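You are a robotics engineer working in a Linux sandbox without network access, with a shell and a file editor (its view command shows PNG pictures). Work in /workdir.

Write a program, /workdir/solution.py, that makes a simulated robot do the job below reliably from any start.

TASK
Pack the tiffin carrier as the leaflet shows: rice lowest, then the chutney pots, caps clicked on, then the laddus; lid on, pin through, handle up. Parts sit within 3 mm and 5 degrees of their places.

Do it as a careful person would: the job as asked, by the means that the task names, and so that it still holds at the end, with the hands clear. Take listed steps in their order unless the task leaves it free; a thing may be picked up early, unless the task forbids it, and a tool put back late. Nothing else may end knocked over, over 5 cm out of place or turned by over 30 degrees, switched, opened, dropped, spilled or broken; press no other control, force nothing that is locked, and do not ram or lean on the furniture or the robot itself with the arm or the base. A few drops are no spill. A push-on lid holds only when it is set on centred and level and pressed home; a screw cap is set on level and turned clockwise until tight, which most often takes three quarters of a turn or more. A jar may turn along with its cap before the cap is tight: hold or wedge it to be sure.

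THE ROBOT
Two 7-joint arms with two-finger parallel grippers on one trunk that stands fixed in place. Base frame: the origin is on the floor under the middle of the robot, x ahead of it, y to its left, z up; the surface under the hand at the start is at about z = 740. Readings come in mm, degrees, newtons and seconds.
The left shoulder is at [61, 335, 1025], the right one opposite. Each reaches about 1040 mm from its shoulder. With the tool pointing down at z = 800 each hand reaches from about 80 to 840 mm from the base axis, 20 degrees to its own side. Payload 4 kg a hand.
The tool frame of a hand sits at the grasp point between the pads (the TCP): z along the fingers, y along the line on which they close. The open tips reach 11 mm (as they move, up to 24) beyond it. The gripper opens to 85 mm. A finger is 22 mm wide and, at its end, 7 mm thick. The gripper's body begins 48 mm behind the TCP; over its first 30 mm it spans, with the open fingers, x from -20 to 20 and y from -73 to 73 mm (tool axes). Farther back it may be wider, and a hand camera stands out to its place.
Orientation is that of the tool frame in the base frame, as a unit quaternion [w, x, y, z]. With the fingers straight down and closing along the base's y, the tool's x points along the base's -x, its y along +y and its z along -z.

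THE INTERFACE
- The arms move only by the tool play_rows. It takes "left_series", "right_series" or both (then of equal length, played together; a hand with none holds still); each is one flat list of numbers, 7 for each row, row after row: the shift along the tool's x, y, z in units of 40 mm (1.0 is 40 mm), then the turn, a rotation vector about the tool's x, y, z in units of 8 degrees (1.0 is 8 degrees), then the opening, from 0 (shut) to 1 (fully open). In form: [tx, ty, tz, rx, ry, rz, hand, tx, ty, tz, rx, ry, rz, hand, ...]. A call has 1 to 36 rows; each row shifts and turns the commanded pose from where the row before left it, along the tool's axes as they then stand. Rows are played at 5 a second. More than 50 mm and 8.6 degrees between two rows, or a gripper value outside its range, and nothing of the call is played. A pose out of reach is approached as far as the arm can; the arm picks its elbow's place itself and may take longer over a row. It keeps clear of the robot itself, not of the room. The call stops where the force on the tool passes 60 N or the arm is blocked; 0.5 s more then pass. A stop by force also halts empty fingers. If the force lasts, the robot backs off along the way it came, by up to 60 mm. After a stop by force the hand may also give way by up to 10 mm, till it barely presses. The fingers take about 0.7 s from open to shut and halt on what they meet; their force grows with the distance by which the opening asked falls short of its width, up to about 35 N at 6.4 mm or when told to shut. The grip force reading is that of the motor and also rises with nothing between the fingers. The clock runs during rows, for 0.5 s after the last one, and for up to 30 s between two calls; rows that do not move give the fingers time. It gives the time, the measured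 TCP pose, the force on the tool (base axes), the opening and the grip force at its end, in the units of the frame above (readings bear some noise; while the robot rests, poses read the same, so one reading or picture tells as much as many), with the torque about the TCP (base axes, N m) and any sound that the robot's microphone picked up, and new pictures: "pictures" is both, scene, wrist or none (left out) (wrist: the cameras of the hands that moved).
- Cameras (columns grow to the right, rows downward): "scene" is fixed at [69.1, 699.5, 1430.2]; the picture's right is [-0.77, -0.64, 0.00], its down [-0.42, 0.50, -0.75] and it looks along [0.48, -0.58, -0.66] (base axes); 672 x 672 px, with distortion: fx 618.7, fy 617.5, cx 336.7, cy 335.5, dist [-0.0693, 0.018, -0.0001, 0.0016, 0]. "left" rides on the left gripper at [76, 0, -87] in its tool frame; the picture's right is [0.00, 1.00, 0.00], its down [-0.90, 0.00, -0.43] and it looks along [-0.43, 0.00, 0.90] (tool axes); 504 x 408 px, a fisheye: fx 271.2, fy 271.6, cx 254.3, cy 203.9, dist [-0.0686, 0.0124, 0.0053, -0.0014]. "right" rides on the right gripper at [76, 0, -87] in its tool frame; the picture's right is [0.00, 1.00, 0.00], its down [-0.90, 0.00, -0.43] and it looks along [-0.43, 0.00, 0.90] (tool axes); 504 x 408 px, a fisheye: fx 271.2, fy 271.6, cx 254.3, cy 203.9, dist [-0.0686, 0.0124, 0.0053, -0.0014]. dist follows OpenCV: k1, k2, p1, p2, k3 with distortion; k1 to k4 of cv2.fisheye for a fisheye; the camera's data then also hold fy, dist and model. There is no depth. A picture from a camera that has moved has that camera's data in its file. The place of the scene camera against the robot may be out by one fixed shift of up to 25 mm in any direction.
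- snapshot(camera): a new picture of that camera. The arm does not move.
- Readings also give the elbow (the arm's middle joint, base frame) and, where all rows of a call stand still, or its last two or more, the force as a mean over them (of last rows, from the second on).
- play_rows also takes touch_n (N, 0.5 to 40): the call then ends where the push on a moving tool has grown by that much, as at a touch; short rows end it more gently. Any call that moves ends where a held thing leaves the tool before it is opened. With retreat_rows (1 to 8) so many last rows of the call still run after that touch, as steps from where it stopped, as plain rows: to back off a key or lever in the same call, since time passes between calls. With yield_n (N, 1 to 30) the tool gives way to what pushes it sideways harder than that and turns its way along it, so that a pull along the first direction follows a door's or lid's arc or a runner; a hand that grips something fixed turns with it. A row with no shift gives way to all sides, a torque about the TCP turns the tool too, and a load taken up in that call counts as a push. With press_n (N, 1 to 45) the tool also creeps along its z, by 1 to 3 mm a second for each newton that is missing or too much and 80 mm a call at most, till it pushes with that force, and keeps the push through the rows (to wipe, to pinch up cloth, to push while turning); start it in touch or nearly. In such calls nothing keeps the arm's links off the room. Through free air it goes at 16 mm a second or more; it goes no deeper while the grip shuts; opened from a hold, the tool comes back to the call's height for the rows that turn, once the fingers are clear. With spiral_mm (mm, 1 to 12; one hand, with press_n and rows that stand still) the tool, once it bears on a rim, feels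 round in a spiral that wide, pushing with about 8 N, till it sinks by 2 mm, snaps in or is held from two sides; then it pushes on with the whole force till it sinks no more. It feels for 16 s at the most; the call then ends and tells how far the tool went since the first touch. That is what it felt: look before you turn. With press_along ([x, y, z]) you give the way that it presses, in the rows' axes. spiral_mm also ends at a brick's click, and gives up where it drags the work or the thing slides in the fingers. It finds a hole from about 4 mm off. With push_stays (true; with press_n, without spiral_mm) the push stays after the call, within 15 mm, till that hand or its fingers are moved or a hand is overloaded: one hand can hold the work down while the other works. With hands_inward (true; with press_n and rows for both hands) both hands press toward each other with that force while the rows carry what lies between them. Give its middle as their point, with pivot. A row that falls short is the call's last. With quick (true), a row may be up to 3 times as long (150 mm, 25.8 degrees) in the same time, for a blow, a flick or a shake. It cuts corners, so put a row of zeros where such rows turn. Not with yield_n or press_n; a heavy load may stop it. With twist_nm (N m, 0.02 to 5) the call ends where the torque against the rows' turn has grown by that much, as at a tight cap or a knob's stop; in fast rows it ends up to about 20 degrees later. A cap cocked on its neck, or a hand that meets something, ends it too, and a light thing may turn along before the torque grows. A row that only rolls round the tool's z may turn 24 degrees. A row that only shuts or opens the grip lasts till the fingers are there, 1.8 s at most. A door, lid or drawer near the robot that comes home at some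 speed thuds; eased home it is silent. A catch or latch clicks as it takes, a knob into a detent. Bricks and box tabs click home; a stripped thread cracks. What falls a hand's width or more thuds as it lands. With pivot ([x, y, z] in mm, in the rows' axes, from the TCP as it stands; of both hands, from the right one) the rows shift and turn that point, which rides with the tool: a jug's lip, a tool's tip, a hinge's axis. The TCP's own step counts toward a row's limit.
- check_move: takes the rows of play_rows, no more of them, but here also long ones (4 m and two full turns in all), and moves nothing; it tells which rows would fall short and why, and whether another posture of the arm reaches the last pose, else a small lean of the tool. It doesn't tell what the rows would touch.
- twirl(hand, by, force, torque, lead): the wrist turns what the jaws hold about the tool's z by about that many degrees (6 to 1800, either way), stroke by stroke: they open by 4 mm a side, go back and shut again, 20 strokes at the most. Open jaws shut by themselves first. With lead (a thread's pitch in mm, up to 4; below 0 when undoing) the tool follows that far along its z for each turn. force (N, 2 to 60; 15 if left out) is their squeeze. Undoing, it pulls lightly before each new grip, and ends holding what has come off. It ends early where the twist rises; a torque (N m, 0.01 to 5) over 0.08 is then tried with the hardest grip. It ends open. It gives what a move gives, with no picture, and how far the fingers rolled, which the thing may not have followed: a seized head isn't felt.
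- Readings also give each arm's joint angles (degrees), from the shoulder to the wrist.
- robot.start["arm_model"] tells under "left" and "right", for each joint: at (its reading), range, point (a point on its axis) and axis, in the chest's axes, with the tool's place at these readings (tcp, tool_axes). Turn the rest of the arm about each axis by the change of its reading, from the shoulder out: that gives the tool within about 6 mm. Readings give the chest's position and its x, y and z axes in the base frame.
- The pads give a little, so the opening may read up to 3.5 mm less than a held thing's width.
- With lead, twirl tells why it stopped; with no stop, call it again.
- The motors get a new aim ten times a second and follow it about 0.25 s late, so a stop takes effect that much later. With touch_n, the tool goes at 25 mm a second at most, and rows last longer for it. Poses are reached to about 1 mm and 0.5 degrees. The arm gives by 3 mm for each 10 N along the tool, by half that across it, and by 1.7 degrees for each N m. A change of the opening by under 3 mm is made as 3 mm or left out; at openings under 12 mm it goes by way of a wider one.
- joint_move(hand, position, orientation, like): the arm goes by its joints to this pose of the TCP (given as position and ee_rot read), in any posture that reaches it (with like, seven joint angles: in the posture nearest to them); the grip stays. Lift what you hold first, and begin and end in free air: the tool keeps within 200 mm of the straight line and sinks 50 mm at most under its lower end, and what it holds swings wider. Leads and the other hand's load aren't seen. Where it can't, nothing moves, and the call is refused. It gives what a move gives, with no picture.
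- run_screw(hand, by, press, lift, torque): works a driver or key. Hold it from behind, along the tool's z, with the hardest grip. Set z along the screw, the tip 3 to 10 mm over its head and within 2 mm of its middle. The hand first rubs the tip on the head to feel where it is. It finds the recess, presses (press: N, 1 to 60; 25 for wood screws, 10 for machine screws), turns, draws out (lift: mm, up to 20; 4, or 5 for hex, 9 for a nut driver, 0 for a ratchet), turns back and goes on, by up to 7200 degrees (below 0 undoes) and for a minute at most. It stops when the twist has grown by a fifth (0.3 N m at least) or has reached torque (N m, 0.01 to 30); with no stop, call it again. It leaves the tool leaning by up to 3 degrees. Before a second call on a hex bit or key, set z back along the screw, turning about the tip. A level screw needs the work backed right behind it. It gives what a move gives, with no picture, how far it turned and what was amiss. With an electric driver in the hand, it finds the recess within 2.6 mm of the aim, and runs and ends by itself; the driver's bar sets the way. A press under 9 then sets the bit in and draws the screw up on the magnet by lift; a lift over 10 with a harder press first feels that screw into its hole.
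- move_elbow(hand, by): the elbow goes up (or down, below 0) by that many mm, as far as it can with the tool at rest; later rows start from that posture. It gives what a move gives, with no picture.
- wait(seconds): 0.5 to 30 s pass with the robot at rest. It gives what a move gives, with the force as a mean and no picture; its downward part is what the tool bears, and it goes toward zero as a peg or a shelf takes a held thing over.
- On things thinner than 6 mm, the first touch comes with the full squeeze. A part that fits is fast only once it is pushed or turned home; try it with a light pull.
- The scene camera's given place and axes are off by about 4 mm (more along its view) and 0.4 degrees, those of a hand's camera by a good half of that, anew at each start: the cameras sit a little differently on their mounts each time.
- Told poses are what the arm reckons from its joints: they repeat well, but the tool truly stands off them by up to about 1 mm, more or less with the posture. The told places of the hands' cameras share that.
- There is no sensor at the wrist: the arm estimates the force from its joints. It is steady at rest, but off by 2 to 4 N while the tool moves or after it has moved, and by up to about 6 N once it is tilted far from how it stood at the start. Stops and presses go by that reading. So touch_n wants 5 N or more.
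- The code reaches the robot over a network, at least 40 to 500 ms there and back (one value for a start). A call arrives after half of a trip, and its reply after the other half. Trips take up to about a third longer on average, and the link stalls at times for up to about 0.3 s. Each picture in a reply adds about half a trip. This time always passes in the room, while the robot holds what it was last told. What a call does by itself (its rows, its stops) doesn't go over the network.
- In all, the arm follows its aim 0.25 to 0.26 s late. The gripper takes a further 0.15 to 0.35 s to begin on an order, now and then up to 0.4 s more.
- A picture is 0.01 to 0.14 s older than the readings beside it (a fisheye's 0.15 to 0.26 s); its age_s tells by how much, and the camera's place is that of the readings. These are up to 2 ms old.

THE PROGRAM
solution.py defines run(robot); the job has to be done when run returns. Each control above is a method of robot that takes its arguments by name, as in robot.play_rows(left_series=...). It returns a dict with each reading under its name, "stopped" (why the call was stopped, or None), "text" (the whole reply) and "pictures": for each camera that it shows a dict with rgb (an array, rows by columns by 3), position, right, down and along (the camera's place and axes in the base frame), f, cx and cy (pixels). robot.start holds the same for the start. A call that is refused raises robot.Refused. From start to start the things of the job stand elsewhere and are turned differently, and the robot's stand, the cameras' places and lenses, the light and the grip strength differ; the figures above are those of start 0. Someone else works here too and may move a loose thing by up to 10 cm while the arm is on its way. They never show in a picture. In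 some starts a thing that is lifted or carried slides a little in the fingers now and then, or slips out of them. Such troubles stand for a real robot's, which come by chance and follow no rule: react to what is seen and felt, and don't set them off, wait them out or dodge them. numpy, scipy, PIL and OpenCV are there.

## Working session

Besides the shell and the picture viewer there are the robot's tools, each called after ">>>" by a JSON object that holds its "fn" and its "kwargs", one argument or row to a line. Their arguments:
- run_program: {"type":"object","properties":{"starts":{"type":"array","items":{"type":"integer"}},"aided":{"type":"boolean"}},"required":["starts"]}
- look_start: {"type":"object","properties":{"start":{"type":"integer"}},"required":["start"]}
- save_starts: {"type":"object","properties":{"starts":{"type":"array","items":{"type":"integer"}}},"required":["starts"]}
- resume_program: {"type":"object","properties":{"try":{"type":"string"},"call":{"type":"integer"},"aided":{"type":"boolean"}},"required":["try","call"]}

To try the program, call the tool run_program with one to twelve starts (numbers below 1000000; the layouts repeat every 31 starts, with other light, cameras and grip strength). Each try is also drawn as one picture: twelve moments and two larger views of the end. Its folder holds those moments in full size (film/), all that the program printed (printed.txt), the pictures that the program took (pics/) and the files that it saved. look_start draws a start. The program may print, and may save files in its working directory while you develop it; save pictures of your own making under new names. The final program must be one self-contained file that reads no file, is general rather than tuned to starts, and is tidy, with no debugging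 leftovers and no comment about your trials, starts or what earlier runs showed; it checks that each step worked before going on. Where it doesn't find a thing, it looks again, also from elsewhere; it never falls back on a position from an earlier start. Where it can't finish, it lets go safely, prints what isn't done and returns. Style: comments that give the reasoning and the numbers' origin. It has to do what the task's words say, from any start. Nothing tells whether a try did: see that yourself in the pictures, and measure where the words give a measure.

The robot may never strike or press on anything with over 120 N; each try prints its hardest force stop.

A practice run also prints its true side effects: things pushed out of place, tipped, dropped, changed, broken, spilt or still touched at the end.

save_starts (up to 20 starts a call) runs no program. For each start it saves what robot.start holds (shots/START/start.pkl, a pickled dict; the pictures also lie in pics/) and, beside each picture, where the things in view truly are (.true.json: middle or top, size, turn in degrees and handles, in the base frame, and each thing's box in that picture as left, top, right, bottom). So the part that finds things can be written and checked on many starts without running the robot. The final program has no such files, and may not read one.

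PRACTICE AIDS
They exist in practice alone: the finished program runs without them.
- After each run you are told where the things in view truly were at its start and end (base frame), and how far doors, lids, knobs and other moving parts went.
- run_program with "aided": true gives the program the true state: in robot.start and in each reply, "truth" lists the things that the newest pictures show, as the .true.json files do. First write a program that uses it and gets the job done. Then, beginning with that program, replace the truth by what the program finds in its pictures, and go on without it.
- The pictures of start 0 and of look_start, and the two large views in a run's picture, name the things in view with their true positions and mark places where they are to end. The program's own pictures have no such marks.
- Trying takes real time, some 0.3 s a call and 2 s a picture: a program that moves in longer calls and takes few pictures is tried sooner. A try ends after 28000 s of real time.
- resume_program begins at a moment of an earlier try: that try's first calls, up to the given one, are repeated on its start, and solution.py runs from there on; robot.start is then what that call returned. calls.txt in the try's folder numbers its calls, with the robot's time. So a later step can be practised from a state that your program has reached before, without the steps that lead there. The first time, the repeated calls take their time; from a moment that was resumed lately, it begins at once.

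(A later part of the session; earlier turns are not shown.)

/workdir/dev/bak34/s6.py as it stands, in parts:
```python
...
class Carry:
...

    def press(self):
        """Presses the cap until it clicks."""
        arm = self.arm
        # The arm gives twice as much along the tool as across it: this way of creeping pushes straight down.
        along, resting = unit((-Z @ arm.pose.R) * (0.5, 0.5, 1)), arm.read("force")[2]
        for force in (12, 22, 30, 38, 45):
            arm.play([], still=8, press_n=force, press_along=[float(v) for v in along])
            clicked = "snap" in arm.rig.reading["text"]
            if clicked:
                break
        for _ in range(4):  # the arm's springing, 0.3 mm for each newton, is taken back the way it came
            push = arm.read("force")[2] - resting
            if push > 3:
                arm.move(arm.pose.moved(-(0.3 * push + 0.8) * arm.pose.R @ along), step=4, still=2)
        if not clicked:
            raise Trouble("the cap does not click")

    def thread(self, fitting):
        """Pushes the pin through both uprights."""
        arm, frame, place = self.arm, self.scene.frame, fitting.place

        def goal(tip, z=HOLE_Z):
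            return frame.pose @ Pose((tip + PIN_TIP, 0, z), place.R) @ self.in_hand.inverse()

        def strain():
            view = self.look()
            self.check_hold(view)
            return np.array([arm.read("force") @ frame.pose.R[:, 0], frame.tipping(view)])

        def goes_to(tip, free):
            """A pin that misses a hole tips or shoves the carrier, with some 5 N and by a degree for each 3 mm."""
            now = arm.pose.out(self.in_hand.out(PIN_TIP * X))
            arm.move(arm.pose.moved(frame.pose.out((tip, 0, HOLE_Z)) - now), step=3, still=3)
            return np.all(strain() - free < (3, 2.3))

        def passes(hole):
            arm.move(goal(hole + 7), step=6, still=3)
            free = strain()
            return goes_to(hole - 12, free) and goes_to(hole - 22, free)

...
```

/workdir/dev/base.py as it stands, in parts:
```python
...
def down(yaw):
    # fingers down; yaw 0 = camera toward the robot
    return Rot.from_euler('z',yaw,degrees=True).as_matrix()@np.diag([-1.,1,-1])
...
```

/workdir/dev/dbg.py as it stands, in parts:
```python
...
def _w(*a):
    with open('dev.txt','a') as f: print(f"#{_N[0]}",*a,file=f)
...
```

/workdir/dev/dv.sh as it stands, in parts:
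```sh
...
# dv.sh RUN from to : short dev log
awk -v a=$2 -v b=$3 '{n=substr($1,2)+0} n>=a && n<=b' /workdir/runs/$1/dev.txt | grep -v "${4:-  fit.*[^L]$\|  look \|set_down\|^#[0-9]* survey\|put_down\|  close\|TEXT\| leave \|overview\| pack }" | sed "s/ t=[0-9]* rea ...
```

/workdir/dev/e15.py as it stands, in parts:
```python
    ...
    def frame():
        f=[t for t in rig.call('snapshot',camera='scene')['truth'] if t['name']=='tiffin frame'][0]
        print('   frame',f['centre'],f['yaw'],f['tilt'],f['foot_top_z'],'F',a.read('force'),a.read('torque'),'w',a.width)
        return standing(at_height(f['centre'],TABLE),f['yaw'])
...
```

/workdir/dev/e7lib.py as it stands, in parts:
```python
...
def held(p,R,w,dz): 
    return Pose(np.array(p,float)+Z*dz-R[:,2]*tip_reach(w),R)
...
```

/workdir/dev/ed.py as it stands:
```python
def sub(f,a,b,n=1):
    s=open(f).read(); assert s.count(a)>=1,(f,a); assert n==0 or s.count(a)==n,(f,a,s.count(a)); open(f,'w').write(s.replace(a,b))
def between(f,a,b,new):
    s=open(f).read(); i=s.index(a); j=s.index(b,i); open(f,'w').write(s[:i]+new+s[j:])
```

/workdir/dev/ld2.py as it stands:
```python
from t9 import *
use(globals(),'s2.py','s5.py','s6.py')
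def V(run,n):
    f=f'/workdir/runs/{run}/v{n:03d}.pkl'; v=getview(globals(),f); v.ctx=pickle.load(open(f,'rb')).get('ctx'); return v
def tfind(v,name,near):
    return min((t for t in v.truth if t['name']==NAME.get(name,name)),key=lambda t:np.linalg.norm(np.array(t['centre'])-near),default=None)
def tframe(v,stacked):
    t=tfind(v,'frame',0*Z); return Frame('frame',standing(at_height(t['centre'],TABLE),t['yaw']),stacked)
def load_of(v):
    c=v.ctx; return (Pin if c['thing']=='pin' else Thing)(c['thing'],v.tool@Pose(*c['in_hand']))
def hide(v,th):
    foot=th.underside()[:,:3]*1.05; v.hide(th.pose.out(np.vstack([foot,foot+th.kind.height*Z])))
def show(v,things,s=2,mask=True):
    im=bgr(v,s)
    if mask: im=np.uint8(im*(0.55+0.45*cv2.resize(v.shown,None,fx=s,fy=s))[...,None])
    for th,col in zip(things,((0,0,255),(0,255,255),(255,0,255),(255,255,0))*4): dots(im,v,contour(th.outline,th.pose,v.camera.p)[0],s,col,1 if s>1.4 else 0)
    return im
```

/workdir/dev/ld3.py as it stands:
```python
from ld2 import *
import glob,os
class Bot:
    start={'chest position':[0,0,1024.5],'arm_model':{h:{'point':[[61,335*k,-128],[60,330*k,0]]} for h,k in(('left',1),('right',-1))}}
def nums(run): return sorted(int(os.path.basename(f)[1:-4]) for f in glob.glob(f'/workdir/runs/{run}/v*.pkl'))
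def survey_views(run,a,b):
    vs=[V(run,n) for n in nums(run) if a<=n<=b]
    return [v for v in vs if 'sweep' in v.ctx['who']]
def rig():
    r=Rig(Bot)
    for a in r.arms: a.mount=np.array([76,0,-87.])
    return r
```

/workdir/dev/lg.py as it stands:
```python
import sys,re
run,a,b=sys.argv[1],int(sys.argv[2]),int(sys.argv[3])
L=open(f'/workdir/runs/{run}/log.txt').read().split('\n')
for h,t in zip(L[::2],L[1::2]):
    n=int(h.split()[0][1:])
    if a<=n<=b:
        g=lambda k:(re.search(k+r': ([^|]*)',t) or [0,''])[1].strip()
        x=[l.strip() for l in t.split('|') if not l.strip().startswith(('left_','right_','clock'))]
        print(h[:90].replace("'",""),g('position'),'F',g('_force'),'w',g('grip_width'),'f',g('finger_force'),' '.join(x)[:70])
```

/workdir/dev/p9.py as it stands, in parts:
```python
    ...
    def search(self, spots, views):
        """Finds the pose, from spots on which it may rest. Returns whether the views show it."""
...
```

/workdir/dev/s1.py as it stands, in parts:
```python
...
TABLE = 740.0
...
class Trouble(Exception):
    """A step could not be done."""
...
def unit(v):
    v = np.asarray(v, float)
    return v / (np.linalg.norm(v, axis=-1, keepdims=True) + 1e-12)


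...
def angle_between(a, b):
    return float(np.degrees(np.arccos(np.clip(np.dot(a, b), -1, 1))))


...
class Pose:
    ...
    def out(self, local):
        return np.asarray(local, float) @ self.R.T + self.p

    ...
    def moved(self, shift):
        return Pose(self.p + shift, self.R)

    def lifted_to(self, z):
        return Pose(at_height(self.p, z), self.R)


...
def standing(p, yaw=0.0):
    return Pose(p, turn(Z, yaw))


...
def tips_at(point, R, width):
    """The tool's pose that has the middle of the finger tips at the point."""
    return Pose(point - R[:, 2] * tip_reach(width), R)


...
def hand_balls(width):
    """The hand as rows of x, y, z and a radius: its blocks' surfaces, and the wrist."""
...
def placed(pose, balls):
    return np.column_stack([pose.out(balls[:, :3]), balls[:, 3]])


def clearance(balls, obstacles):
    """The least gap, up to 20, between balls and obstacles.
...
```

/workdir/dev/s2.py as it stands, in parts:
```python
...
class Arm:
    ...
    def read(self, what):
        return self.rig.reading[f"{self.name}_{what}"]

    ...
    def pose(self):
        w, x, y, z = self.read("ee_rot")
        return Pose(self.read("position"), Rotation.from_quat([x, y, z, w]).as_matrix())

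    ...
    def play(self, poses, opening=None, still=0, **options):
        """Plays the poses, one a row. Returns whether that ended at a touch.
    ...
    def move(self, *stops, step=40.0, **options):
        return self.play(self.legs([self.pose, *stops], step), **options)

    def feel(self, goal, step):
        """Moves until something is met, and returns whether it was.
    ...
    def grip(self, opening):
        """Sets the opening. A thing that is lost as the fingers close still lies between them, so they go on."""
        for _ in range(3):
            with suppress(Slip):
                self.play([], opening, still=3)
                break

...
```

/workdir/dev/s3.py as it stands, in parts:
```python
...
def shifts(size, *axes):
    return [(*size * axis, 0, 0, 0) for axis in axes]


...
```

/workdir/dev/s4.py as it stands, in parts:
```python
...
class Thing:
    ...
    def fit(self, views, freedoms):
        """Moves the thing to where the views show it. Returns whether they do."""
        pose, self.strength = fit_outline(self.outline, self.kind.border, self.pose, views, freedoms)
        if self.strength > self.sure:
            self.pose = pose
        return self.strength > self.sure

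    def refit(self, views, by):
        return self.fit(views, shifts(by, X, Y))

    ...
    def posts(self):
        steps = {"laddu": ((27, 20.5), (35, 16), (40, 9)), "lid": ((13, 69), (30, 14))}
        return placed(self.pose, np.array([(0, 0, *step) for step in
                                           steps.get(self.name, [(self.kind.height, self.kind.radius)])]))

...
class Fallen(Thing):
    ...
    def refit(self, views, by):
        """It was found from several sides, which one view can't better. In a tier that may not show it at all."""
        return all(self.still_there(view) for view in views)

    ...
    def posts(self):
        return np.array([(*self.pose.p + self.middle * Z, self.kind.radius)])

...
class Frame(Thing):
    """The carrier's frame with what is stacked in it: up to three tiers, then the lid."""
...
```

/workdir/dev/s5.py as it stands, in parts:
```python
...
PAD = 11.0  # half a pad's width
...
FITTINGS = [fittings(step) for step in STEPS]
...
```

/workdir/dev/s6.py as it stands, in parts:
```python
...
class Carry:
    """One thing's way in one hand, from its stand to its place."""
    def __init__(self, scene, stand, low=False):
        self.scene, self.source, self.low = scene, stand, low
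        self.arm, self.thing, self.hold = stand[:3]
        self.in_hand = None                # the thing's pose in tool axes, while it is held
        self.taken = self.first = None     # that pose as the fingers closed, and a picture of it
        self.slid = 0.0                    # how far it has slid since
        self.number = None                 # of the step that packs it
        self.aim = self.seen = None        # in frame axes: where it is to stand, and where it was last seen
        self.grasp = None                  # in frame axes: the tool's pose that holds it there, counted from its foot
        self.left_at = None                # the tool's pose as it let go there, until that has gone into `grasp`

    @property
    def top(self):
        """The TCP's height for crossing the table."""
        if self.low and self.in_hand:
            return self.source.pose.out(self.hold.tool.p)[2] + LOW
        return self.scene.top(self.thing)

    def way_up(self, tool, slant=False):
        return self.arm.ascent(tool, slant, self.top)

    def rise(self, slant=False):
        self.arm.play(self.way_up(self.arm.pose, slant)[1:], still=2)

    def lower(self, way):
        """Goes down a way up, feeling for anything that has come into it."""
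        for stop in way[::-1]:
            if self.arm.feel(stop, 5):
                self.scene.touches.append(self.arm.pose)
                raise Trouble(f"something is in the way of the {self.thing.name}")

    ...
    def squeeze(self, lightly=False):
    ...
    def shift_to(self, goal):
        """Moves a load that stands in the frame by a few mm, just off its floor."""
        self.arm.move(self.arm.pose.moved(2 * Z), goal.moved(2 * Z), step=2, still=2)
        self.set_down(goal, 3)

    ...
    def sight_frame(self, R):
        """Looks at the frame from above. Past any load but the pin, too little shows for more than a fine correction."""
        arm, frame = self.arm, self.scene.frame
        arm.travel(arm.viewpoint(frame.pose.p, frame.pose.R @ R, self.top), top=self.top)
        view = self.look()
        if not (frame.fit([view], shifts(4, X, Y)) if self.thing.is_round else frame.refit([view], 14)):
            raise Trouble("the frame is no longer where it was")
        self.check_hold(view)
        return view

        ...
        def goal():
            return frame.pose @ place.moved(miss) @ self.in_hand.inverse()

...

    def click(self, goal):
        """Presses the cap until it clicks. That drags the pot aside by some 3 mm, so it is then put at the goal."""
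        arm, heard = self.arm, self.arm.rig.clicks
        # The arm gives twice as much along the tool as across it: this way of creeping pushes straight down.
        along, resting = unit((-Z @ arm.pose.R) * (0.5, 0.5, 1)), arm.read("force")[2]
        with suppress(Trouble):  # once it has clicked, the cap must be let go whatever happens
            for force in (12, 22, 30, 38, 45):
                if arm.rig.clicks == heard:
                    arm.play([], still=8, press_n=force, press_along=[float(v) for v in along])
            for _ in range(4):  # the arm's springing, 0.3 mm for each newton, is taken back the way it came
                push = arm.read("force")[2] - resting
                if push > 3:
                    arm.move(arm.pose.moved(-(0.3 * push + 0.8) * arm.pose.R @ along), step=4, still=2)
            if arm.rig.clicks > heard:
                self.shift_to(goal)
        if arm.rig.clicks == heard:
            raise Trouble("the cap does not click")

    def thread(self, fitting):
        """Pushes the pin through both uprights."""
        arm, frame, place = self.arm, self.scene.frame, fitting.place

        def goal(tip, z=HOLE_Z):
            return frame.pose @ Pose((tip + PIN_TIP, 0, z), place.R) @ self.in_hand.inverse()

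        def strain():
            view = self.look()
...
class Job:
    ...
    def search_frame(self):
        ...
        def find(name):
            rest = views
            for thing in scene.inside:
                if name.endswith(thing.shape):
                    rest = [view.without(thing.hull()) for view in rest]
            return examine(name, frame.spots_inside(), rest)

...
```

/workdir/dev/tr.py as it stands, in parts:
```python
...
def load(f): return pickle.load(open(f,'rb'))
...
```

```bash
cd /workdir/dev; python3 lg.py 037_start29 266 282 | grep -v snapshot | sed 's/play_rows {left_series//' | cut -c1-110; awk '{n=substr($1,2)+0} n>=560 && n<=606' ../runs/037_start17/dev.txt | grep -v overview | cut -c1-110; python3 - <<'E'
from ld3 import *
run='037_start17'; last=None
for n in nums(run):
    if n<560: continue
    T=pickle.load(open(f'/workdir/runs/{run}/v{n:03d}.pkl','rb'))['truth'] or []
    s=[(t['centre'],t['tilt'],t['foot_top_z']) for t in T if t['name']=='tiffin tier' and t['centre'][2]>800 and t['centre'][2]<880 and t['centre'][0]<490]
    s=sorted(s,key=lambda t:t[0][2])
    if len(s)==2 and s!=last: print(n,s); last=s
E
```

```text
#266 : 6} [493.9, 116.7, 982.6] F [1.5, 1.0, -0.9] w 52.0 f 31.9 
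#267 : 26, touch_n: 6} [494.2, 117.7, 871.2] F [-0.9, 0.2, 1.1] w 52.0 f 31.9 
#269 : 6, touch_n: 6} [493.6, 117.0, 856.6] F [-1.2, 0.9, 1.2] w 52.0 f 31.8 
#270 : 19, touch_n: 6} [493.7, 116.7, 848.1] F [-0.4, 0.2, 1.5] w 52.0 f 32.0 stopped in row 8 (left hand): th
#271 : 14, touch_n: 6} [493.9, 116.6, 848.1] F [-1.1, 0.6, 0.3] w 52.0 f 32.3 stopped in row 4 (left hand): th
#272 : 8, press_n: 12, press_along: [0.052938822249355505, -3. [494.4, 116.4, 847.8] F [-2.9, -0.2, 12.2] w 52
#273 : 8, press_n: 22, press_along: [0.052938822249355505, -3. [495.8, 116.2, 842.2] F [-5.3, 1.9, 21.0] w 52.
#274 : 8, press_n: 30, press_along: [0.052938822249355505, -3. [497.2, 116.7, 827.3] F [-2.5, 1.9, 24.4] w 52.
#275 : 6} [496.9, 116.9, 827.3] F [2.3, -0.1, 9.0] w 52.0 f 30.0 
#276 : 4} [495.5, 117.2, 827.5] F [-0.3, -0.6, 4.5] w 52.0 f 29.8 
#277 : 4} [494.2, 117.8, 827.5] F [-0.7, -0.6, 0.6] w 52.0 f 30.8 
#278 : 15} [494.9, 117.7, 848.4] F [-0.7, 0.0, -3.5] w 52.0 f 30.9 
#279 : 15, touch_n: 6} [494.8, 117.4, 827.4] F [0.2, 1.2, 0.5] w 52.0 f 29.7 
#280 : 3} [494.8, 117.3, 826.6] F [-0.1, 0.8, 0.6] w 58.0 f 0.0 
#281 : 12} [495.0, 117.5, 1020.3] F [-0.4, 0.7, -2.2] w 58.0 f 0.0 
#282 : 29} [433.7, 71.8, 1020.5] F [-1.4, 1.4, -1.0] w 84.9 f 0.1 
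#560   set_down [ 0.2 -0.3  4.4] EARLY
#563   look load e[1.3 0.6 0.7] tilt4 w4.4 slid0.0
#563   fit frame h280 s0.31 d[0.5 0.5 0. ] e[0.3 0.9 0.5]/0.1d 
#566   look load e[ 1.  -0.3  0. ] tilt4 w4.4 slid0.0
#569   set_down [ 0.1 -0.3  5.1] EARLY
#573   look load e[0.7 1.1 0.3] tilt4 w4.4 slid0.0
#573   fit frame h280 s0.33 d[0.3 0.4 0. ] e[0.5 1.3 0.5]/0.1d 
#576   look load e[ 0.6  0.3 -0.1] tilt4 w4.4 slid0.0
#579   set_down [0.5 0.3 2.5] 
#583   fit frame h280 s0.36 d[ 0.2 -0.8  0. ] e[0.7 0.5 0.5]/0.1d 
#583   fit tier h280 s0.45 d[0.6 2.  0. ] e[ 0.3 -0.5 -1.9] tilt3 
#583   inspect 8 seen[-1.4  1.6] TRUE tier off[-2.   2.5] foot-2.6 tilt3
#583   fit tier h280 s0.45 d[0. 0. 0.] e[ 0.3 -0.5 -1.9] tilt3 
#583   inspect 8 seen[-1.4  1.6] TRUE tier off[-2.   2.5] foot-2.6 tilt3
#583 nudge tier t=1512
#590   set_down [ 0.6  0.  -0.8] 
#594   fit frame h280 s0.36 d[-0.2 -0.2  0. ] e[0.5 0.3 0.5]/-0.2d 
#594   fit tier h280 s0.44 d[ 0.8 -2.   0. ] e[-0.1  0.4 -1.9] tilt2 
#594   inspect 8 seen[0.7 1.2] TRUE tier off[1.1 1.7] foot-2.6 tilt2
#594 nudge tier t=1538
#601   set_down [-0.1  0.1  2. ] 
#605   fit frame h280 s0.36 d[0.1 0.  0. ] e[0.6 0.3 0.5]/0.0d 
#605   fit tier h280 s0.45 d[-1.4  0.   0. ] e[ 0.6  0.4 -1.9] tilt2 
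#605   inspect 8 seen[-0.   0.1] TRUE tier off[0. 0.] foot-0.6 tilt2
583 [([478.0, 93.0, 820.0], 0, [793.0, 848.0]), ([479.0, 96.0, 872.0], 3, [840.0, 903.0])]
594 [([478.0, 92.0, 820.0], 0, [793.0, 848.0]), ([480.0, 93.0, 872.0], 2, [840.0, 903.0])]
605 [([478.0, 92.0, 820.0], 0, [793.0, 848.0]), ([478.0, 93.0, 872.0], 2, [842.0, 901.0])]
629 [([478.0, 92.0, 820.0], 0, [793.0, 848.0]), ([478.0, 93.0, 872.0], 1, [842.0, 901.0])]
653 [([478.0, 92.0, 820.0], 0, [793.0, 848.0]), ([478.0, 93.0, 870.0], 0, [843.0, 898.0])]
734 [([478.0, 92.0, 820.0], 0, [793.0, 848.0]), ([478.0, 94.0, 870.0], 0, [843.0, 898.0])]
759 [([478.0, 92.0, 820.0], 0, [793.0, 848.0]), ([478.0, 93.0, 870.0], 0, [843.0, 898.0])]
829 [([478.0, 92.0, 820.0], 0, [793.0, 848.0]), ([478.0, 94.0, 870.0], 0, [843.0, 898.0])]
842 [([477.0, 93.0, 820.0], 0, [793.0, 848.0]), ([477.0, 95.0, 870.0], 0, [843.0, 898.0])]
```

```bash
cd /workdir/dev; python3 - <<'E'
import glob,re,os
for f in sorted(glob.glob('/workdir/runs/03[1-7]*/log.txt')):
    L=open(f).read().split('\n'); out=[]; z0=None; zprev=None
    for h,t in zip(L[::2],L[1::2]):
        m=re.search(r'_position: \[\S+ \S+ ([\d.]+)\]',t)
        if not m: continue
        z=float(m[1]); p=re.search(r"'press_n': (\d+)",h)
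        if p:
            if p[1]=='12': z0=zprev
            if 'snap' in t: out.append(f"{p[1]}:{z0-z:.0f}(g{re.search(r'finger_force: ([\d.]+)',t)[1][:2]})")
        zprev=z
    if out: print(f.split('/')[-2][:3],f.split('/')[-2][9:],*out,end=' | ')
E
```

```text
031 10 30:2(g36) 22:1(g36) 22:1(g35) | 031 13 22:2(g38) 22:2(g38) 22:2(g38) | 031 15 30:2(g25) 22:8(g20) 22:7(g20) | 031 18 22:2(g39) 22:2(g39) 22:3(g39) | 031 4 12:2(g38) 22:1(g39) 22:2(g39) | 031 9 22:2(g34) 12:1(g35) 22:2(g35) | 033 0 22:1(g33) | 033 1 22:1(g32) 22:2(g33) 22:1(g33) | 033 2 22:2(g27) 22:1(g28) 22:2(g25) | 033 3 22:2(g42) 22:2(g42) 22:2(g41) | 033 5 22:2(g33) 22:2(g33) 22:1(g33) | 033 7 22:2(g28) 22:3(g27) 22:2(g28) | 035 17 30:10(g28) 22:2(g31) 12:1(g28) | 035 19 22:10(g23) 22:2(g27) 30:26(g22) | 035 20 22:6(g27) 22:2(g28) 30:18(g26) | 035 22 22:2(g29) 22:1(g29) 22:2(g29) | 035 23 22:1(g32) 22:2(g28) 22:4(g29) | 036 11 22:1(g44) 30:1(g44) 22:2(g44) | 036 12 30:2(g38) 22:2(g39) 22:2(g39) | 036 24 22:1(g31) 22:2(g31) 22:2(g39) | 036 27 22:1(g36) 22:2(g35) 22:2(g36) | 036 28 22:2(g38) 22:2(g38) 30:2(g37) | 037 14 30:2(g34) 22:2(g35) 22:2(g35) | 037 16 22:2(g39) 22:2(g38) 38:30(g35) | 037 17 22:2(g28) 22:6(g27) 22:2(g29) | 037 21 22:2(g23) 22:8(g19) 22:2(g25) | 037 25 22:2(g33) 22:2(g33) 22:2(g33) | 037 29 30:21(g31) 22:2(g32) 22:1(g32) | 
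```

```bash
cd /workdir/dev; sed -n '/^def tip_reach/,/^def hand_blocks/p' s1.py; cat > t52.py <<'E'
from ld3 import *
fr=Frame('frame',standing(Z*0+(0,0,TABLE)),2); P=[fr.posts()]
for n in (5,6,7):
    for f in FITTINGS[n]:
        tool=fr.pose@f.place@f.hold.tool; mid=fr.pose.out(f.place.p+13*Z); R=tool.R; out=[]
        for off in (0,6,11):
            t=tips_at(mid+off*np.sign(R[2,0])*R[:,0]+(11-off)*abs(R[2,0])*Z,R,0)
            out.append(round(min(clearance(placed(t.moved(h*Z),hand_balls(0)),P) for h in (-2,5,15)),1))
        print(n,round(angle_between(R[:,2],-Z)),round(min(clearance(placed(tool.moved(h*Z),hand_balls(58)),P) for h in (0,10,25)),1),out,(t.p-tool.p).round())
E
python3 t52.py
```

```text
def tip_reach(width):
    """How far the finger tips stand beyond the TCP: 11 mm open, 24 mm shut.

    Each finger swings on a 57 mm link, which is upright at an opening of 10 mm.
    """
    return -32.6 + np.sqrt(57.15 ** 2 - (width / 2 - 5.1) ** 2)


def tips_at(point, R, width):
    """The tool's pose that has the middle of the finger tips at the point."""
    return Pose(point - R[:, 2] * tip_reach(width), R)


@lru_cache(None)
def hand_blocks(width):
5 6 3.6 [12.2, 11.0, 8.0] [ 0. 10. 14.]
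5 15 2.4 [11.3, 11.4, 8.7] [ 0.  9. 15.]
5 25 2.4 [11.3, 11.3, 10.0] [ 0.  7. 15.]
6 15 6.9 [13.4, 13.5, 8.7] [-8. -4. 15.]
6 10 6.6 [14.3, 9.8, 5.9] [-8. -5. 14.]
6 22 7.2 [9.7, 10.8, 9.5] [-6. -4. 15.]
7 15 6.9 [13.4, 13.5, 8.7] [ 8. -4. 15.]
7 10 6.6 [14.2, 9.8, 5.8] [ 8. -5. 14.]
7 22 7.2 [9.7, 10.8, 9.5] [ 6. -4. 15.]
```

```bash
cd /workdir/dev; cat > p19.py <<'E'
from ed import *
between('s6.py','    def click(self, goal):','    def thread(','''    def press(self):
        """Pushes straight down, harder and harder, until there is a click or the tool sinks. Returns whether it clicked."""
        arm, heard, level = self.arm, self.arm.rig.clicks, self.arm.pose.p[2]
        # The arm gives twice as much along the tool as across it: this way of creeping pushes straight down.
        along, resting = unit((-Z @ arm.pose.R) * (0.5, 0.5, 1)), arm.read("force")[2]
        for force in (12, 20, 26, 32, 38, 45):
            if arm.rig.clicks == heard and arm.pose.p[2] > level - 5:
                arm.play([], still=8, press_n=force, press_along=[float(v) for v in along])
        for _ in range(4):  # the arm's springing, 0.3 mm for each newton, is taken back the way it came
            push = arm.read("force")[2] - resting
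            if push > 3:
                arm.move(arm.pose.moved(-(0.3 * push + 0.8) * arm.pose.R @ along), step=4, still=2)
        return arm.rig.clicks > heard

    def press_with_tips(self, held):
        """Lets the cap go, presses its middle with the lowest edge of the shut fingers, and takes it again."""
        arm, across = self.arm, held.R[:, 0]
        tips = tips_at(held.out(self.in_hand.out(self.thing.kind.height * Z)) + PAD * np.sign(across[2]) * across, held.R, 0)
        arm.grip(self.hold.release)
        arm.move(held.moved(25 * Z), step=10)
        arm.grip(0)
        arm.move(tips.moved(8 * Z), step=5, still=2)
        clicked = arm.feel(tips.moved(-5 * Z), 2) and self.press()
        arm.move(tips.moved(8 * Z), held.moved(25 * Z), step=5)
        arm.grip(self.hold.release)
        self.lower([held])
        self.squeeze()
        return clicked

    def click(self, goal):
        """Presses the cap until it clicks. That drags the pot aside by some 3 mm, so it is then put at the goal."""
        arm, heard, level = self.arm, self.arm.rig.clicks, self.arm.pose.p[2]
        with suppress(Trouble):  # once it has clicked, the cap must be let go whatever happens
            if self.press() or self.press_with_tips(arm.pose.lifted_to(level)):  # a weak grip slides from 20 N on
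                self.shift_to(goal)
        if arm.rig.clicks == heard:
            raise Trouble("the cap does not click")

''')
sub('s6.py','''        self.arm.move(self.arm.pose.moved(2 * Z), goal.moved(2 * Z), step=2, still=2)
''','''        goal = goal.lifted_to(self.arm.pose.p[2])
        self.arm.move(self.arm.pose.moved(2 * Z), goal.moved(2 * Z), step=2, still=2)
''')
sub('s6.py','''        if not (frame.fit([view], shifts(4, X, Y)) if self.thing.is_round else frame.refit([view], 14)):
            raise''','''        if self.thing.is_round:
            found = frame.fit([view], shifts(4, X, Y)) or frame.strength > 0.6 * frame.sure
        else:
            found = frame.refit([view], 14)
        if not found:
            raise''')
E
python3 p19.py; python3 lint.py; cat > e22.py <<'E'
# forces the fingertip press, and stops after the caps
_pr=Carry.press
def _p(self):
    if self.arm.opening>20: return False
    z=self.arm.pose.p.copy(); r=_pr(self); _w('TIPS',r,self.arm.pose.p-z); return r
Carry.press=_p
_st=Job.step
class Stop(Exception): pass
def _s(self,n):
    if n==8: raise Stop
    _st(self,n)
Job.step=_s
_r2=run
def run(robot):
    try: _r2(robot)
    except Stop: pass
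E
bash mk2.sh s1.py s2.py s3.py s4.py s5.py s6.py dbg.py e22.py
```

```text
undefined set()
unused {'_'}
self attrs set()
lines 2284 long [846, 1679, 2006]
```

>>> {"fn": "run_program", "kwargs": {
  "starts": [15,16],
  "aided": true
}}

```text
start 15: the program ran to its end; ended at 1540 s after 548 calls; force stops 0; side effects: none; picture: runs/038_start15/film.png
truly, at the start (base frame, mm): tiffin frame middle [596.0, -113.0, 843.0], turned -88.0 degrees; rice tier middle [462.0, 74.0, 767.0], turned -91.0 degrees; tiffin tier middle [640.0, 98.0, 767.0], turned -87.0 degrees; tiffin tier middle [677.0, 279.0, 767.0], turned -74.0 degrees; chutney pot middle [773.0, -286.0, 755.0], turned 44.0 degrees; chutney pot middle [467.0, -85.0, 755.0], turned -33.0 degrees; chutney pot middle [572.0, -537.0, 755.0], turned -133.0 degrees; laddu middle [785.0, -123.0, 759.0], turned -91.0 degrees; laddu middle [860.0, -349.0, 759.0], turned -6.0 degrees; laddu middle [429.0, -226.0, 759.0], turned -75.0 degrees; laddu middle [489.0, -473.0, 759.0], turned 133.0 degrees; tiffin lid middle [501.0, 283.0, 755.0], turned -88.0 degrees; locking pin middle [690.0, -314.0, 751.0], turned 103.0 degrees; blue pot cap middle [481.0, -555.0, 745.0], turned -152.0 degrees; blue pot cap middle [496.0, -386.0, 745.0], turned -7.0 degrees; blue pot cap middle [564.0, -288.0, 745.0], turned -168.0 degrees
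truly, at the end (base frame, mm): tiffin frame middle [559.0, -166.0, 843.0], turned -80.0 degrees; rice tier middle [560.0, -166.0, 771.0], turned 114.0 degrees; tiffin tier middle [560.0, -165.0, 821.0], turned -131.0 degrees; tiffin tier middle [677.0, 279.0, 767.0], turned -74.0 degrees; chutney pot middle [595.0, -159.0, 814.0], turned 90.0 degrees; laddu middle [785.0, -123.0, 759.0], turned -91.0 degrees; laddu middle [860.0, -349.0, 759.0], turned -6.0 degrees; laddu middle [429.0, -226.0, 759.0], turned -75.0 degrees; laddu middle [489.0, -473.0, 759.0], turned 133.0 degrees; tiffin lid middle [501.0, 283.0, 755.0], turned -88.0 degrees; locking pin middle [633.0, -493.0, 746.0], turned 120.0 degrees; blue pot cap middle [595.0, -159.0, 827.0], turned -2.0 degrees; blue pot cap middle [536.0, -139.0, 827.0], turned 28.0 degrees; blue pot cap middle [548.0, -200.0, 827.0], turned -53.0 degrees; tiffin handle middle [641.0, -152.0, 925.0], turned to -100.0 degrees (shut -100.0, open 0.0); pin rest middle [666.0, -335.0, 752.0], turned -86.0 degrees
truly, parts that move: tiffin handle turns from -100 (shut) to 0 (open) degrees: -100 at the start, -100 to -100 on the way, -100 at the end
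the frame is no longer where it was
the cap does not click
ric0.0 tie1.0 gre0.3 red1.8 whi1.4 cap0.7 cap1.1 cap1.5 real 1188s

start 16: the program ran to its end; ended at 5229 s after 1659 calls; force stops 0; side effects: none; picture: runs/038_start16/film.png
truly, at the start (base frame, mm): tiffin frame middle [519.0, 59.0, 843.0], turned -70.0 degrees; rice tier middle [454.0, 268.0, 767.0], turned -137.0 degrees; tiffin tier middle [645.0, 270.0, 767.0], turned -84.0 degrees; tiffin tier middle [667.0, 453.0, 767.0], turned -100.0 degrees; chutney pot middle [702.0, -223.0, 755.0], turned -49.0 degrees; chutney pot middle [657.0, 76.0, 755.0], turned -163.0 degrees; chutney pot middle [478.0, -111.0, 755.0], turned 34.0 degrees; laddu middle [500.0, -201.0, 759.0], turned -53.0 degrees; laddu middle [564.0, -374.0, 759.0], turned 15.0 degrees; laddu middle [590.0, -97.0, 759.0], turned -96.0 degrees; laddu middle [658.0, -308.0, 759.0], turned 83.0 degrees; tiffin lid middle [428.0, 546.0, 755.0], turned -168.0 degrees; locking pin middle [780.0, 13.0, 746.0], turned 55.0 degrees; blue pot cap middle [600.0, -224.0, 745.0], turned 110.0 degrees; blue pot cap middle [469.0, -286.0, 745.0], turned 34.0 degrees; blue pot cap middle [461.0, -404.0, 745.0], turned -3.0 degrees
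truly, at the end (base frame, mm): tiffin frame middle [508.0, 49.0, 843.0], turned -76.0 degrees; rice tier middle [509.0, 49.0, 771.0], turned 146.0 degrees; tiffin tier middle [645.0, 270.0, 767.0], turned -84.0 degrees; tiffin tier middle [511.0, 50.0, 821.0], turned 5.0 degrees; chutney pot middle [714.0, -223.0, 755.0], turned -115.0 degrees; laddu middle [500.0, -201.0, 759.0], turned -53.0 degrees; laddu middle [564.0, -374.0, 759.0], turned 15.0 degrees; laddu middle [658.0, -308.0, 759.0], turned 83.0 degrees; tiffin lid middle [428.0, 546.0, 755.0], turned -168.0 degrees; locking pin middle [780.0, 13.0, 746.0], turned 55.0 degrees; blue pot cap middle [600.0, -224.0, 745.0], turned 110.0 degrees; blue pot cap middle [714.0, -223.0, 768.0], turned 65.0 degrees
not found: lid
the left arm was stopped in row 6 (left hand): the held thing left the tool
the cap does not click
the cap does not click
the cap does not click
the cap does not click
something is in the way of the cap
the cap does not click
something is in the way of the cap
something is in the way of the cap
something is in the way of the cap
something is in the way of the cap
the fingers missed the red pot
the fingers missed the red pot
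the fingers missed the red pot
the fingers missed the red pot
the fingers missed the red pot
the fingers missed the red pot
the fingers missed the red pot
the fingers missed the red pot
Not done: red pot, cap, cap, tier, laddu, laddu, laddu, laddu, lid, pin, handle
ric0.0 tie1.4 gre1.2 red1.8 whi1.1 cap3.2 real 4036s
```

```bash
cd /workdir/dev; grep "TIPS\|TROUBLE\|take cap\|inspect [567] " ../runs/038_start15/dev.txt | sed "s/ t=[0-9]* real=[0-9]*//; s/TROUBLE \[.*'\([a-z_]*\)', '\([a-z_]*\)'\]/TROUBLE \1.\2/" | cut -c1-100 | awk '!/inspect/ || !s[$3 $8]++' | head -24; echo; grep "TIPS\|TROUBLE\|take \|examine.*\(Fallen\|Thing\)" ../runs/038_start16/dev.txt | awk '{n=substr($1,2)+0} n>280' | sed "s/ t=[0-9]* real=[0-9]*//; s/TROUBLE \[.*'\([a-z_]*\)', '\([a-z_]*\)'\]/TROUBLE \1.\2/" | cut -c1-100 | head -50
```

```text
#93 TROUBLE h.pack h286 the frame is no longer where it was
#266 take cap  right [ 481.2 -555.5] lean15 
#296 TROUBLE h.pack h108 the cap does not click
#362 take cap  right [ 505.1 -581.7] lean15 
#394 TIPS True [ 0.4 -0.6 -0.9]
#405   inspect 5 seen[-0.2 -1.7] TRUE cap off[-0. -2.] foot0.0 tilt0
#416   inspect 5 seen[0.4 0.5] TRUE cap off[0.5 1. ] foot0.0 tilt0
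#416 take cap  right [ 496.3 -385.7] lean15 
#447 TIPS True [ 1.6  1.5 -1.5]
#458   inspect 6 seen[-2.7 -1.9] TRUE cap off[-4.2 -0.8] foot0.0 tilt0
#458   inspect 5 seen[-0.8 -0.1] TRUE cap off[-0.6  0.2] foot0.0 tilt0
#469   inspect 6 seen[-0.8  1.6] TRUE cap off[-0.8  1.6] foot0.0 tilt0
#480   inspect 5 seen[-0.7 -0. ] TRUE cap off[-0.6  0.2] foot0.0 tilt0
#480   inspect 6 seen[-0.8  0.4] TRUE cap off[-1.9  0.8] foot0.0 tilt0
#480 take cap  right [ 564.4 -288.3] lean22 
#513 TIPS True [-0.3  0.  -1.1]
#524   inspect 7 seen[-1.5 -0.5] TRUE cap off[-1.4 -0.3] foot0.0 tilt0
#536   inspect 7 seen[-0.3  1.1] TRUE cap off[-0.   1.5] foot0.0 tilt0
#548   inspect 6 seen[0.8 0.2] TRUE cap off[1.  0.3] foot0.0 tilt0
#548   inspect 7 seen[-0.7  1. ] TRUE cap off[-0.   1.5] foot0.0 tilt0

#281 take red pot  right [504. 278.] lean15 
#305 take white pot  right [ 479.7 -110.8] lean15 
#329 take cap  right [ 461.2 -403.3] lean6 
#358 TROUBLE h.pack h108 the cap does not click
#410   examine cap [ 525.3 -455.1] 3 Thing s0.70 tilt=0 z0 e[0.5 0.  0.5]
#424 take cap  right [ 525.5 -456. ] lean6 
#453 TROUBLE h.pack h108 the cap does not click
#504   examine cap [ 525.3 -455.1] 3 Thing s0.69 tilt=0 z0 e[ 0.3 -0.7  0.5]
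#532 take cap  right [ 525.3 -455.7] lean15 
#563 TROUBLE h.pack h107 the cap does not click
#616   examine cap [ 524.4 -456.5] 3 Thing s0.70 tilt=0 z0 e[ 0.5 -0.3  0.5]
#630 take cap  right [ 524.5 -457.3] lean15 
#658 TROUBLE h.pack h108 the cap does not click
#709   examine cap [ 525.3 -456.1] 3 Thing s0.69 tilt=0 z0 e[0.2 0.1 0.5]
#735 take cap  right [ 525.2 -456.9] lean25 
#768 TIPS True [ 0.6  0.2 -1.5]
#814 take cap  right [ 469.7 -285.5] lean15 
#833 TROUBLE h.pack h122 something is in the way of the cap
#886   examine cap [ 525.3 -456.1] 3 Thing s0.70 tilt=0 z0 e[0.1 0.2 0.5]
#900 take cap  right [ 525.1 -456.8] lean15 
#932 TROUBLE h.pack h107 the cap does not click
#943 TROUBLE put_down.h h48 something is in the way of the cap
#952 TROUBLE put_down.h h48 something is in the way of the cap
#961 TROUBLE put_down.h h48 something is in the way of the cap
#971 TROUBLE put_down.h h48 something is in the way of the cap
#1018   examine red pot [509.1  48.2] 4 Fallen s0.32 tilt=21 z92 e[ 0.9  1.1 18.5]
#1027   examine red pot [ 714. -223.] 3 Fallen s0.30 tilt=19 z26 e[ 1.  -0.3 11.3]
#1060 take red pot 20.543665537746616 left [544.9  59.1] lean15 
#1069 TROUBLE h.close h111 the fingers missed the red pot
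#1111   examine red pot [509.1  48.8] 4 Fallen s0.33 tilt=7 z93 e[-0.1 -0.4 18.7]
#1120   examine red pot [ 714. -223.] 3 Fallen s0.30 tilt=159 z26 e[ 1.1 -0.3 11.3]
#1134 take red pot 6.897465001064894 left [543.9  58.6] lean24 
#1143 TROUBLE h.close h110 the fingers missed the red pot
#1185   examine red pot [508.7  48.4] 4 Fallen s0.33 tilt=5 z93 e[-0.5 -0.7 19.3]
#1194   examine red pot [ 714. -223.] 3 Fallen s0.30 tilt=159 z26 e[ 0.9 -0.1 11.4]
#1200   examine red pot [519.  68.] 1 Fallen s0.22 tilt=139 z35 e[-18.   -2.4 -38.5]
#1223 take red pot 5.387240190187255 right [543.5  58.3] lean11 
#1232 TROUBLE h.close h112 the fingers missed the red pot
#1276   examine red pot [508.8  48.7] 4 Fallen s0.31 tilt=3 z92 e[ 0.5 -0.3 18.5]
#1285   examine red pot [ 714. -223.] 3 Fallen s0.30 tilt=161 z26 e[ 0.9  0.  11.2]
#1320 take red pot 2.8607454437847606 right [543.5  58.7] lean23 
#1330 TROUBLE h.close h110 the fingers missed the red pot
#1372   examine red pot [509.1  48.4] 4 Fallen s0.32 tilt=7 z92 e[ 0.5  0.3 17.8]
#1381   examine red pot [ 714. -223.] 3 Fallen s0.30 tilt=160 z26 e[ 1.1 -0.3 11.4]
#1395 take red pot 6.655779128874154 left [543.5  59.3] lean22 
#1405 TROUBLE h.close h110 the fingers missed the red pot
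#1447   examine red pot [509.1  48.4] 4 Fallen s0.31 tilt=5 z91 e[ 0.9 -0.3 17.4]
#1456   examine red pot [ 717. -223.] 3 Fallen s0.31 tilt=19 z26 e[ 1.  -0.4 11.5]
#1462   examine red pot [522.  65.] 1 Fallen s0.25 tilt=137 z36 e[-15.2 -12.4 -37.7]
#1477   examine red pot [531.  23.] 1 Fallen s0.22 tilt=130 z34 e[  6.7 -45.2 -40.2]
```

```bash
cd /workdir/dev; python3 lg.py 038_start16 345 358 | grep -v snapshot | sed 's/play_rows {right_series//' | cut -c1-150; echo; python3 lg.py 038_start16 918 934 | grep -v snapshot | sed 's/play_rows {right_series//' | cut -c1-150; awk '{n=substr($1,2)+0} n>=915 && n<=934' ../runs/038_start16/dev.txt | cut -c1-200
```

```text
#345 : 26, touch_n: 6} [544.7, 58.8, 869.2] F [-0.5, -0.9, -0.1] w 52.4 f 38.7 
#347 : 6, touch_n: 6} [543.6, 58.7, 854.8] F [-0.9, -0.1, -0.7] w 52.4 f 38.2 
#348 : 18, touch_n: 6} [543.2, 59.0, 847.8] F [-0.4, 1.6, 1.4] w 52.4 f 37.6 stopped in row 7 (right hand): the force on the tool changed by as muc
#349 : 15, touch_n: 6} [543.6, 58.7, 847.7] F [-0.7, 0.3, 1.1] w 52.4 f 38.1 stopped in row 4 (right hand): the force on the tool changed by as muc
#350 : 3} [543.7, 58.8, 847.7] F [-0.4, 0.3, 0.1] w 58.3 f 0.0 
#351 : 4} [543.6, 59.3, 872.9] F [0.5, 0.2, -0.2] w 58.3 f 0.0 
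#352 : 3} [543.7, 59.3, 872.6] F [0.5, 0.3, -0.2] w 0.0 f 31.0 
#353 : 6} [552.6, 60.9, 867.7] F [0.5, 0.3, 0.1] w 0.0 f 31.4 
#354 : 10, touch_n: 6} [553.3, 61.6, 858.0] F [-1.3, -1.2, 2.8] w 0.0 f 29.8 
#355 : 8} [543.3, 57.6, 870.4] F [-1.6, 1.0, -1.2] w 0.0 f 31.8 
#356 : 3} [543.4, 57.6, 870.5] F [-1.5, 1.0, -1.3] w 58.3 f 0.0 
#357 : 8, touch_n: 6} [543.5, 59.4, 847.9] F [-0.3, 0.6, 1.1] w 58.3 f 0.1 
#358 : 3} [543.5, 59.5, 847.8] F [-0.4, 0.5, 1.2] w 51.9 f 38.5 

#919 : 6, touch_n: 6} [488.7, 74.4, 854.9] F [-0.9, 0.2, -0.8] w 52.4 f 37.7 
#920 : 19, touch_n: 6} [488.3, 74.5, 852.6] F [0.2, 1.8, -0.6] w 52.4 f 37.9 stopped in row 5 (right hand): the force on the tool changed by as muc
#921 : 17, touch_n: 6} [489.0, 75.1, 847.7] F [-1.1, -0.6, 1.9] w 52.4 f 38.4 stopped in row 7 (right hand): the force on the tool changed by as muc
#922 : 15, touch_n: 6} [488.1, 74.6, 846.4] F [-0.6, 1.1, -0.1] w 52.4 f 37.6 heard: snap stopped in row 5 (right hand): the force on the tool chang
#923 : 3} [488.7, 74.1, 846.6] F [0.0, 0.2, 0.5] w 58.3 f 0.0 
#924 : 4} [487.5, 75.1, 871.1] F [-0.2, -0.5, -2.3] w 58.3 f 0.0 
#925 : 3} [487.6, 74.9, 870.7] F [-0.1, -0.6, -2.1] w 0.0 f 32.2 
#926 : 5} [482.3, 80.9, 868.4] F [1.2, 0.2, -0.1] w 0.0 f 32.2 
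#927 : 10, touch_n: 6} [481.7, 80.8, 858.2] F [0.7, 0.0, 1.2] w 0.0 f 29.9 stopped in row 9 (right hand): the force on the tool changed by as muc
#928 : 5, touch_n: 6} [482.0, 81.0, 858.0] F [-0.3, -0.9, 5.2] w 0.0 f 29.4 
#929 : 6} [489.0, 74.5, 867.9] F [-1.9, -0.5, -1.4] w 0.0 f 31.8 
#930 : 3} [488.8, 74.8, 867.8] F [-1.9, -0.6, -1.4] w 58.3 f 0.1 
#931 : 8, touch_n: 6} [487.9, 75.0, 846.6] F [0.4, 0.8, -0.1] w 58.3 f 0.1 
#932 : 3} [487.9, 74.9, 846.9] F [0.3, 0.8, 0.0] w 52.4 f 38.6 
#933 : 11} [487.6, 75.0, 1019.9] F [0.7, 0.0, -1.2] w 52.4 f 38.9 
#934 : 36} [527.4, -454.2, 1017.9] F [0.2, 0.1, -2.0] w 52.4 f 39.3 
#915   look load e[ 0.5 -0.4  0.8] tilt1 w52.8 slid0.0
#915   fit frame h280 s0.40 d[-0.3  0.6  0. ] e[1.2 0.8 0.5]/-0.0d 
#915   fit red pot h280 s0.53 d[-0.4  0.2  0. ] e[1.1 1.5 0. ] 
#918   look load e[ 0.3 -0.4  0.5] tilt3 w52.4 slid0.0
#922 TEXT ['heard: snap']
#922   set_down [0.2 0.2 1.6] 
#932 TROUBLE ['_s', 'step', 'h', 'pack'] h107 the cap does not click
#933 put_down  t=2657
#933 leave cap t=2657
```

```bash
cd /workdir/dev; grep -B3 "^#93 TROUBLE" ../runs/038_start15/dev.txt | cut -c1-110; cat > p20.py <<'E'
from ed import *
between('s6.py','    def press(self):','        # The arm gives twice','''    @property
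    def clicked(self):
        return self.arm.rig.clicks > self.heard

    def press(self):
        """Pushes straight down, harder and harder, until the cap clicks or the fingers slide down over it."""
        arm, level = self.arm, self.arm.pose.p[2]
''')
sub('s6.py','if arm.rig.clicks == heard and arm.pose.p[2] > level - 5:','if not self.clicked and arm.pose.p[2] > level - 5:')
sub('s6.py','''        return arm.rig.clicks > heard

''','''
''')
sub('s6.py','''        clicked = arm.feel(tips.moved(-5 * Z), 2) and self.press()
''','''        if arm.feel(tips.moved(-12 * Z), 2):
            self.press()
''')
sub('s6.py','''        self.squeeze()
        return clicked
''','''        self.squeeze()
''')
between('s6.py','        arm, heard, level = self.arm, self.arm.rig.clicks, self.arm.pose.p[2]\n        with suppress','            raise Trouble("the cap does not click")','''        level = self.arm.pose.p[2]
        with suppress(Trouble):  # once it has clicked, the cap must be let go whatever happens
            self.press()
            if not self.clicked:  # a weak grip bears only 20 N, which is less than some caps take
                self.press_with_tips(self.arm.pose.lifted_to(level))
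            if self.clicked:
                self.shift_to(goal)
        if not self.clicked:
''')
sub('s6.py','''        self.number = None                 # of''','''        self.heard = self.arm.rig.clicks   # a cap may click as early as it is set down
        self.number = None                 # of''')
sub('s6.py','''                if name.endswith(thing.shape):
''','''                if thing.shape in (name.split()[-1], "cap"):  # what could be taken for it
''')
E
python3 p20.py; python3 lint.py; sed -n '/def clicked/,/def thread/p' s6.py; sed -i 's/if self.arm.opening>20: return False/if self.arm.opening>20: return/; s/_w(.TIPS.,r,/_w("TIPS",self.clicked,/' e22.py; bash mk2.sh s1.py s2.py s3.py s4.py s5.py s6.py dbg.py e22.py
```

```text
#91 pack rice tier t=301
#93   look load e[-0.1  0.4  1.3] tilt1 w3.6 slid0.0
#93   fit frame h286 s0.02 d[0. 0. 0.] e[37.  53.   0.5]/-7.9d FAIL
#93 TROUBLE ['_s', 'step', 'h', 'pack'] h286 the frame is no longer where it was
undefined set()
unused {'_'}
self attrs set()
lines 2309 long [846, 1679, 2031]
    def clicked(self):
        return self.arm.rig.clicks > self.heard

    def press(self):
        """Pushes straight down, harder and harder, until the cap clicks or the fingers slide down over it."""
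        arm, level = self.arm, self.arm.pose.p[2]
        # The arm gives twice as much along the tool as across it: this way of creeping pushes straight down.
        along, resting = unit((-Z @ arm.pose.R) * (0.5, 0.5, 1)), arm.read("force")[2]
        for force in (12, 20, 26, 32, 38, 45):
            if not self.clicked and arm.pose.p[2] > level - 5:
                arm.play([], still=8, press_n=force, press_along=[float(v) for v in along])
        for _ in range(4):  # the arm's springing, 0.3 mm for each newton, is taken back the way it came
            push = arm.read("force")[2] - resting
            if push > 3:
                arm.move(arm.pose.moved(-(0.3 * push + 0.8) * arm.pose.R @ along), step=4, still=2)

    def press_with_tips(self, held):
        """Lets the cap go, presses its middle with the lowest edge of the shut fingers, and takes it again."""
        arm, across = self.arm, held.R[:, 0]
        tips = tips_at(held.out(self.in_hand.out(self.thing.kind.height * Z)) + PAD * np.sign(across[2]) * across, held.R, 0)
        arm.grip(self.hold.release)
        arm.move(held.moved(25 * Z), step=10)
        arm.grip(0)
        arm.move(tips.moved(8 * Z), step=5, still=2)
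        if arm.feel(tips.moved(-12 * Z), 2):
            self.press()
        arm.move(tips.moved(8 * Z), held.moved(25 * Z), step=5)
        arm.grip(self.hold.release)
        self.lower([held])
        self.squeeze()

    def click(self, goal):
        """Presses the cap until it clicks. That drags the pot aside by some 3 mm, so it is then put at the goal."""
        level = self.arm.pose.p[2]
        with suppress(Trouble):  # once it has clicked, the cap must be let go whatever happens
            self.press()
            if not self.clicked:  # a weak grip bears only 20 N, which is less than some caps take
                self.press_with_tips(self.arm.pose.lifted_to(level))
            if self.clicked:
                self.shift_to(goal)
        if not self.clicked:
            raise Trouble("the cap does not click")

    def thread(self, fitting):
```

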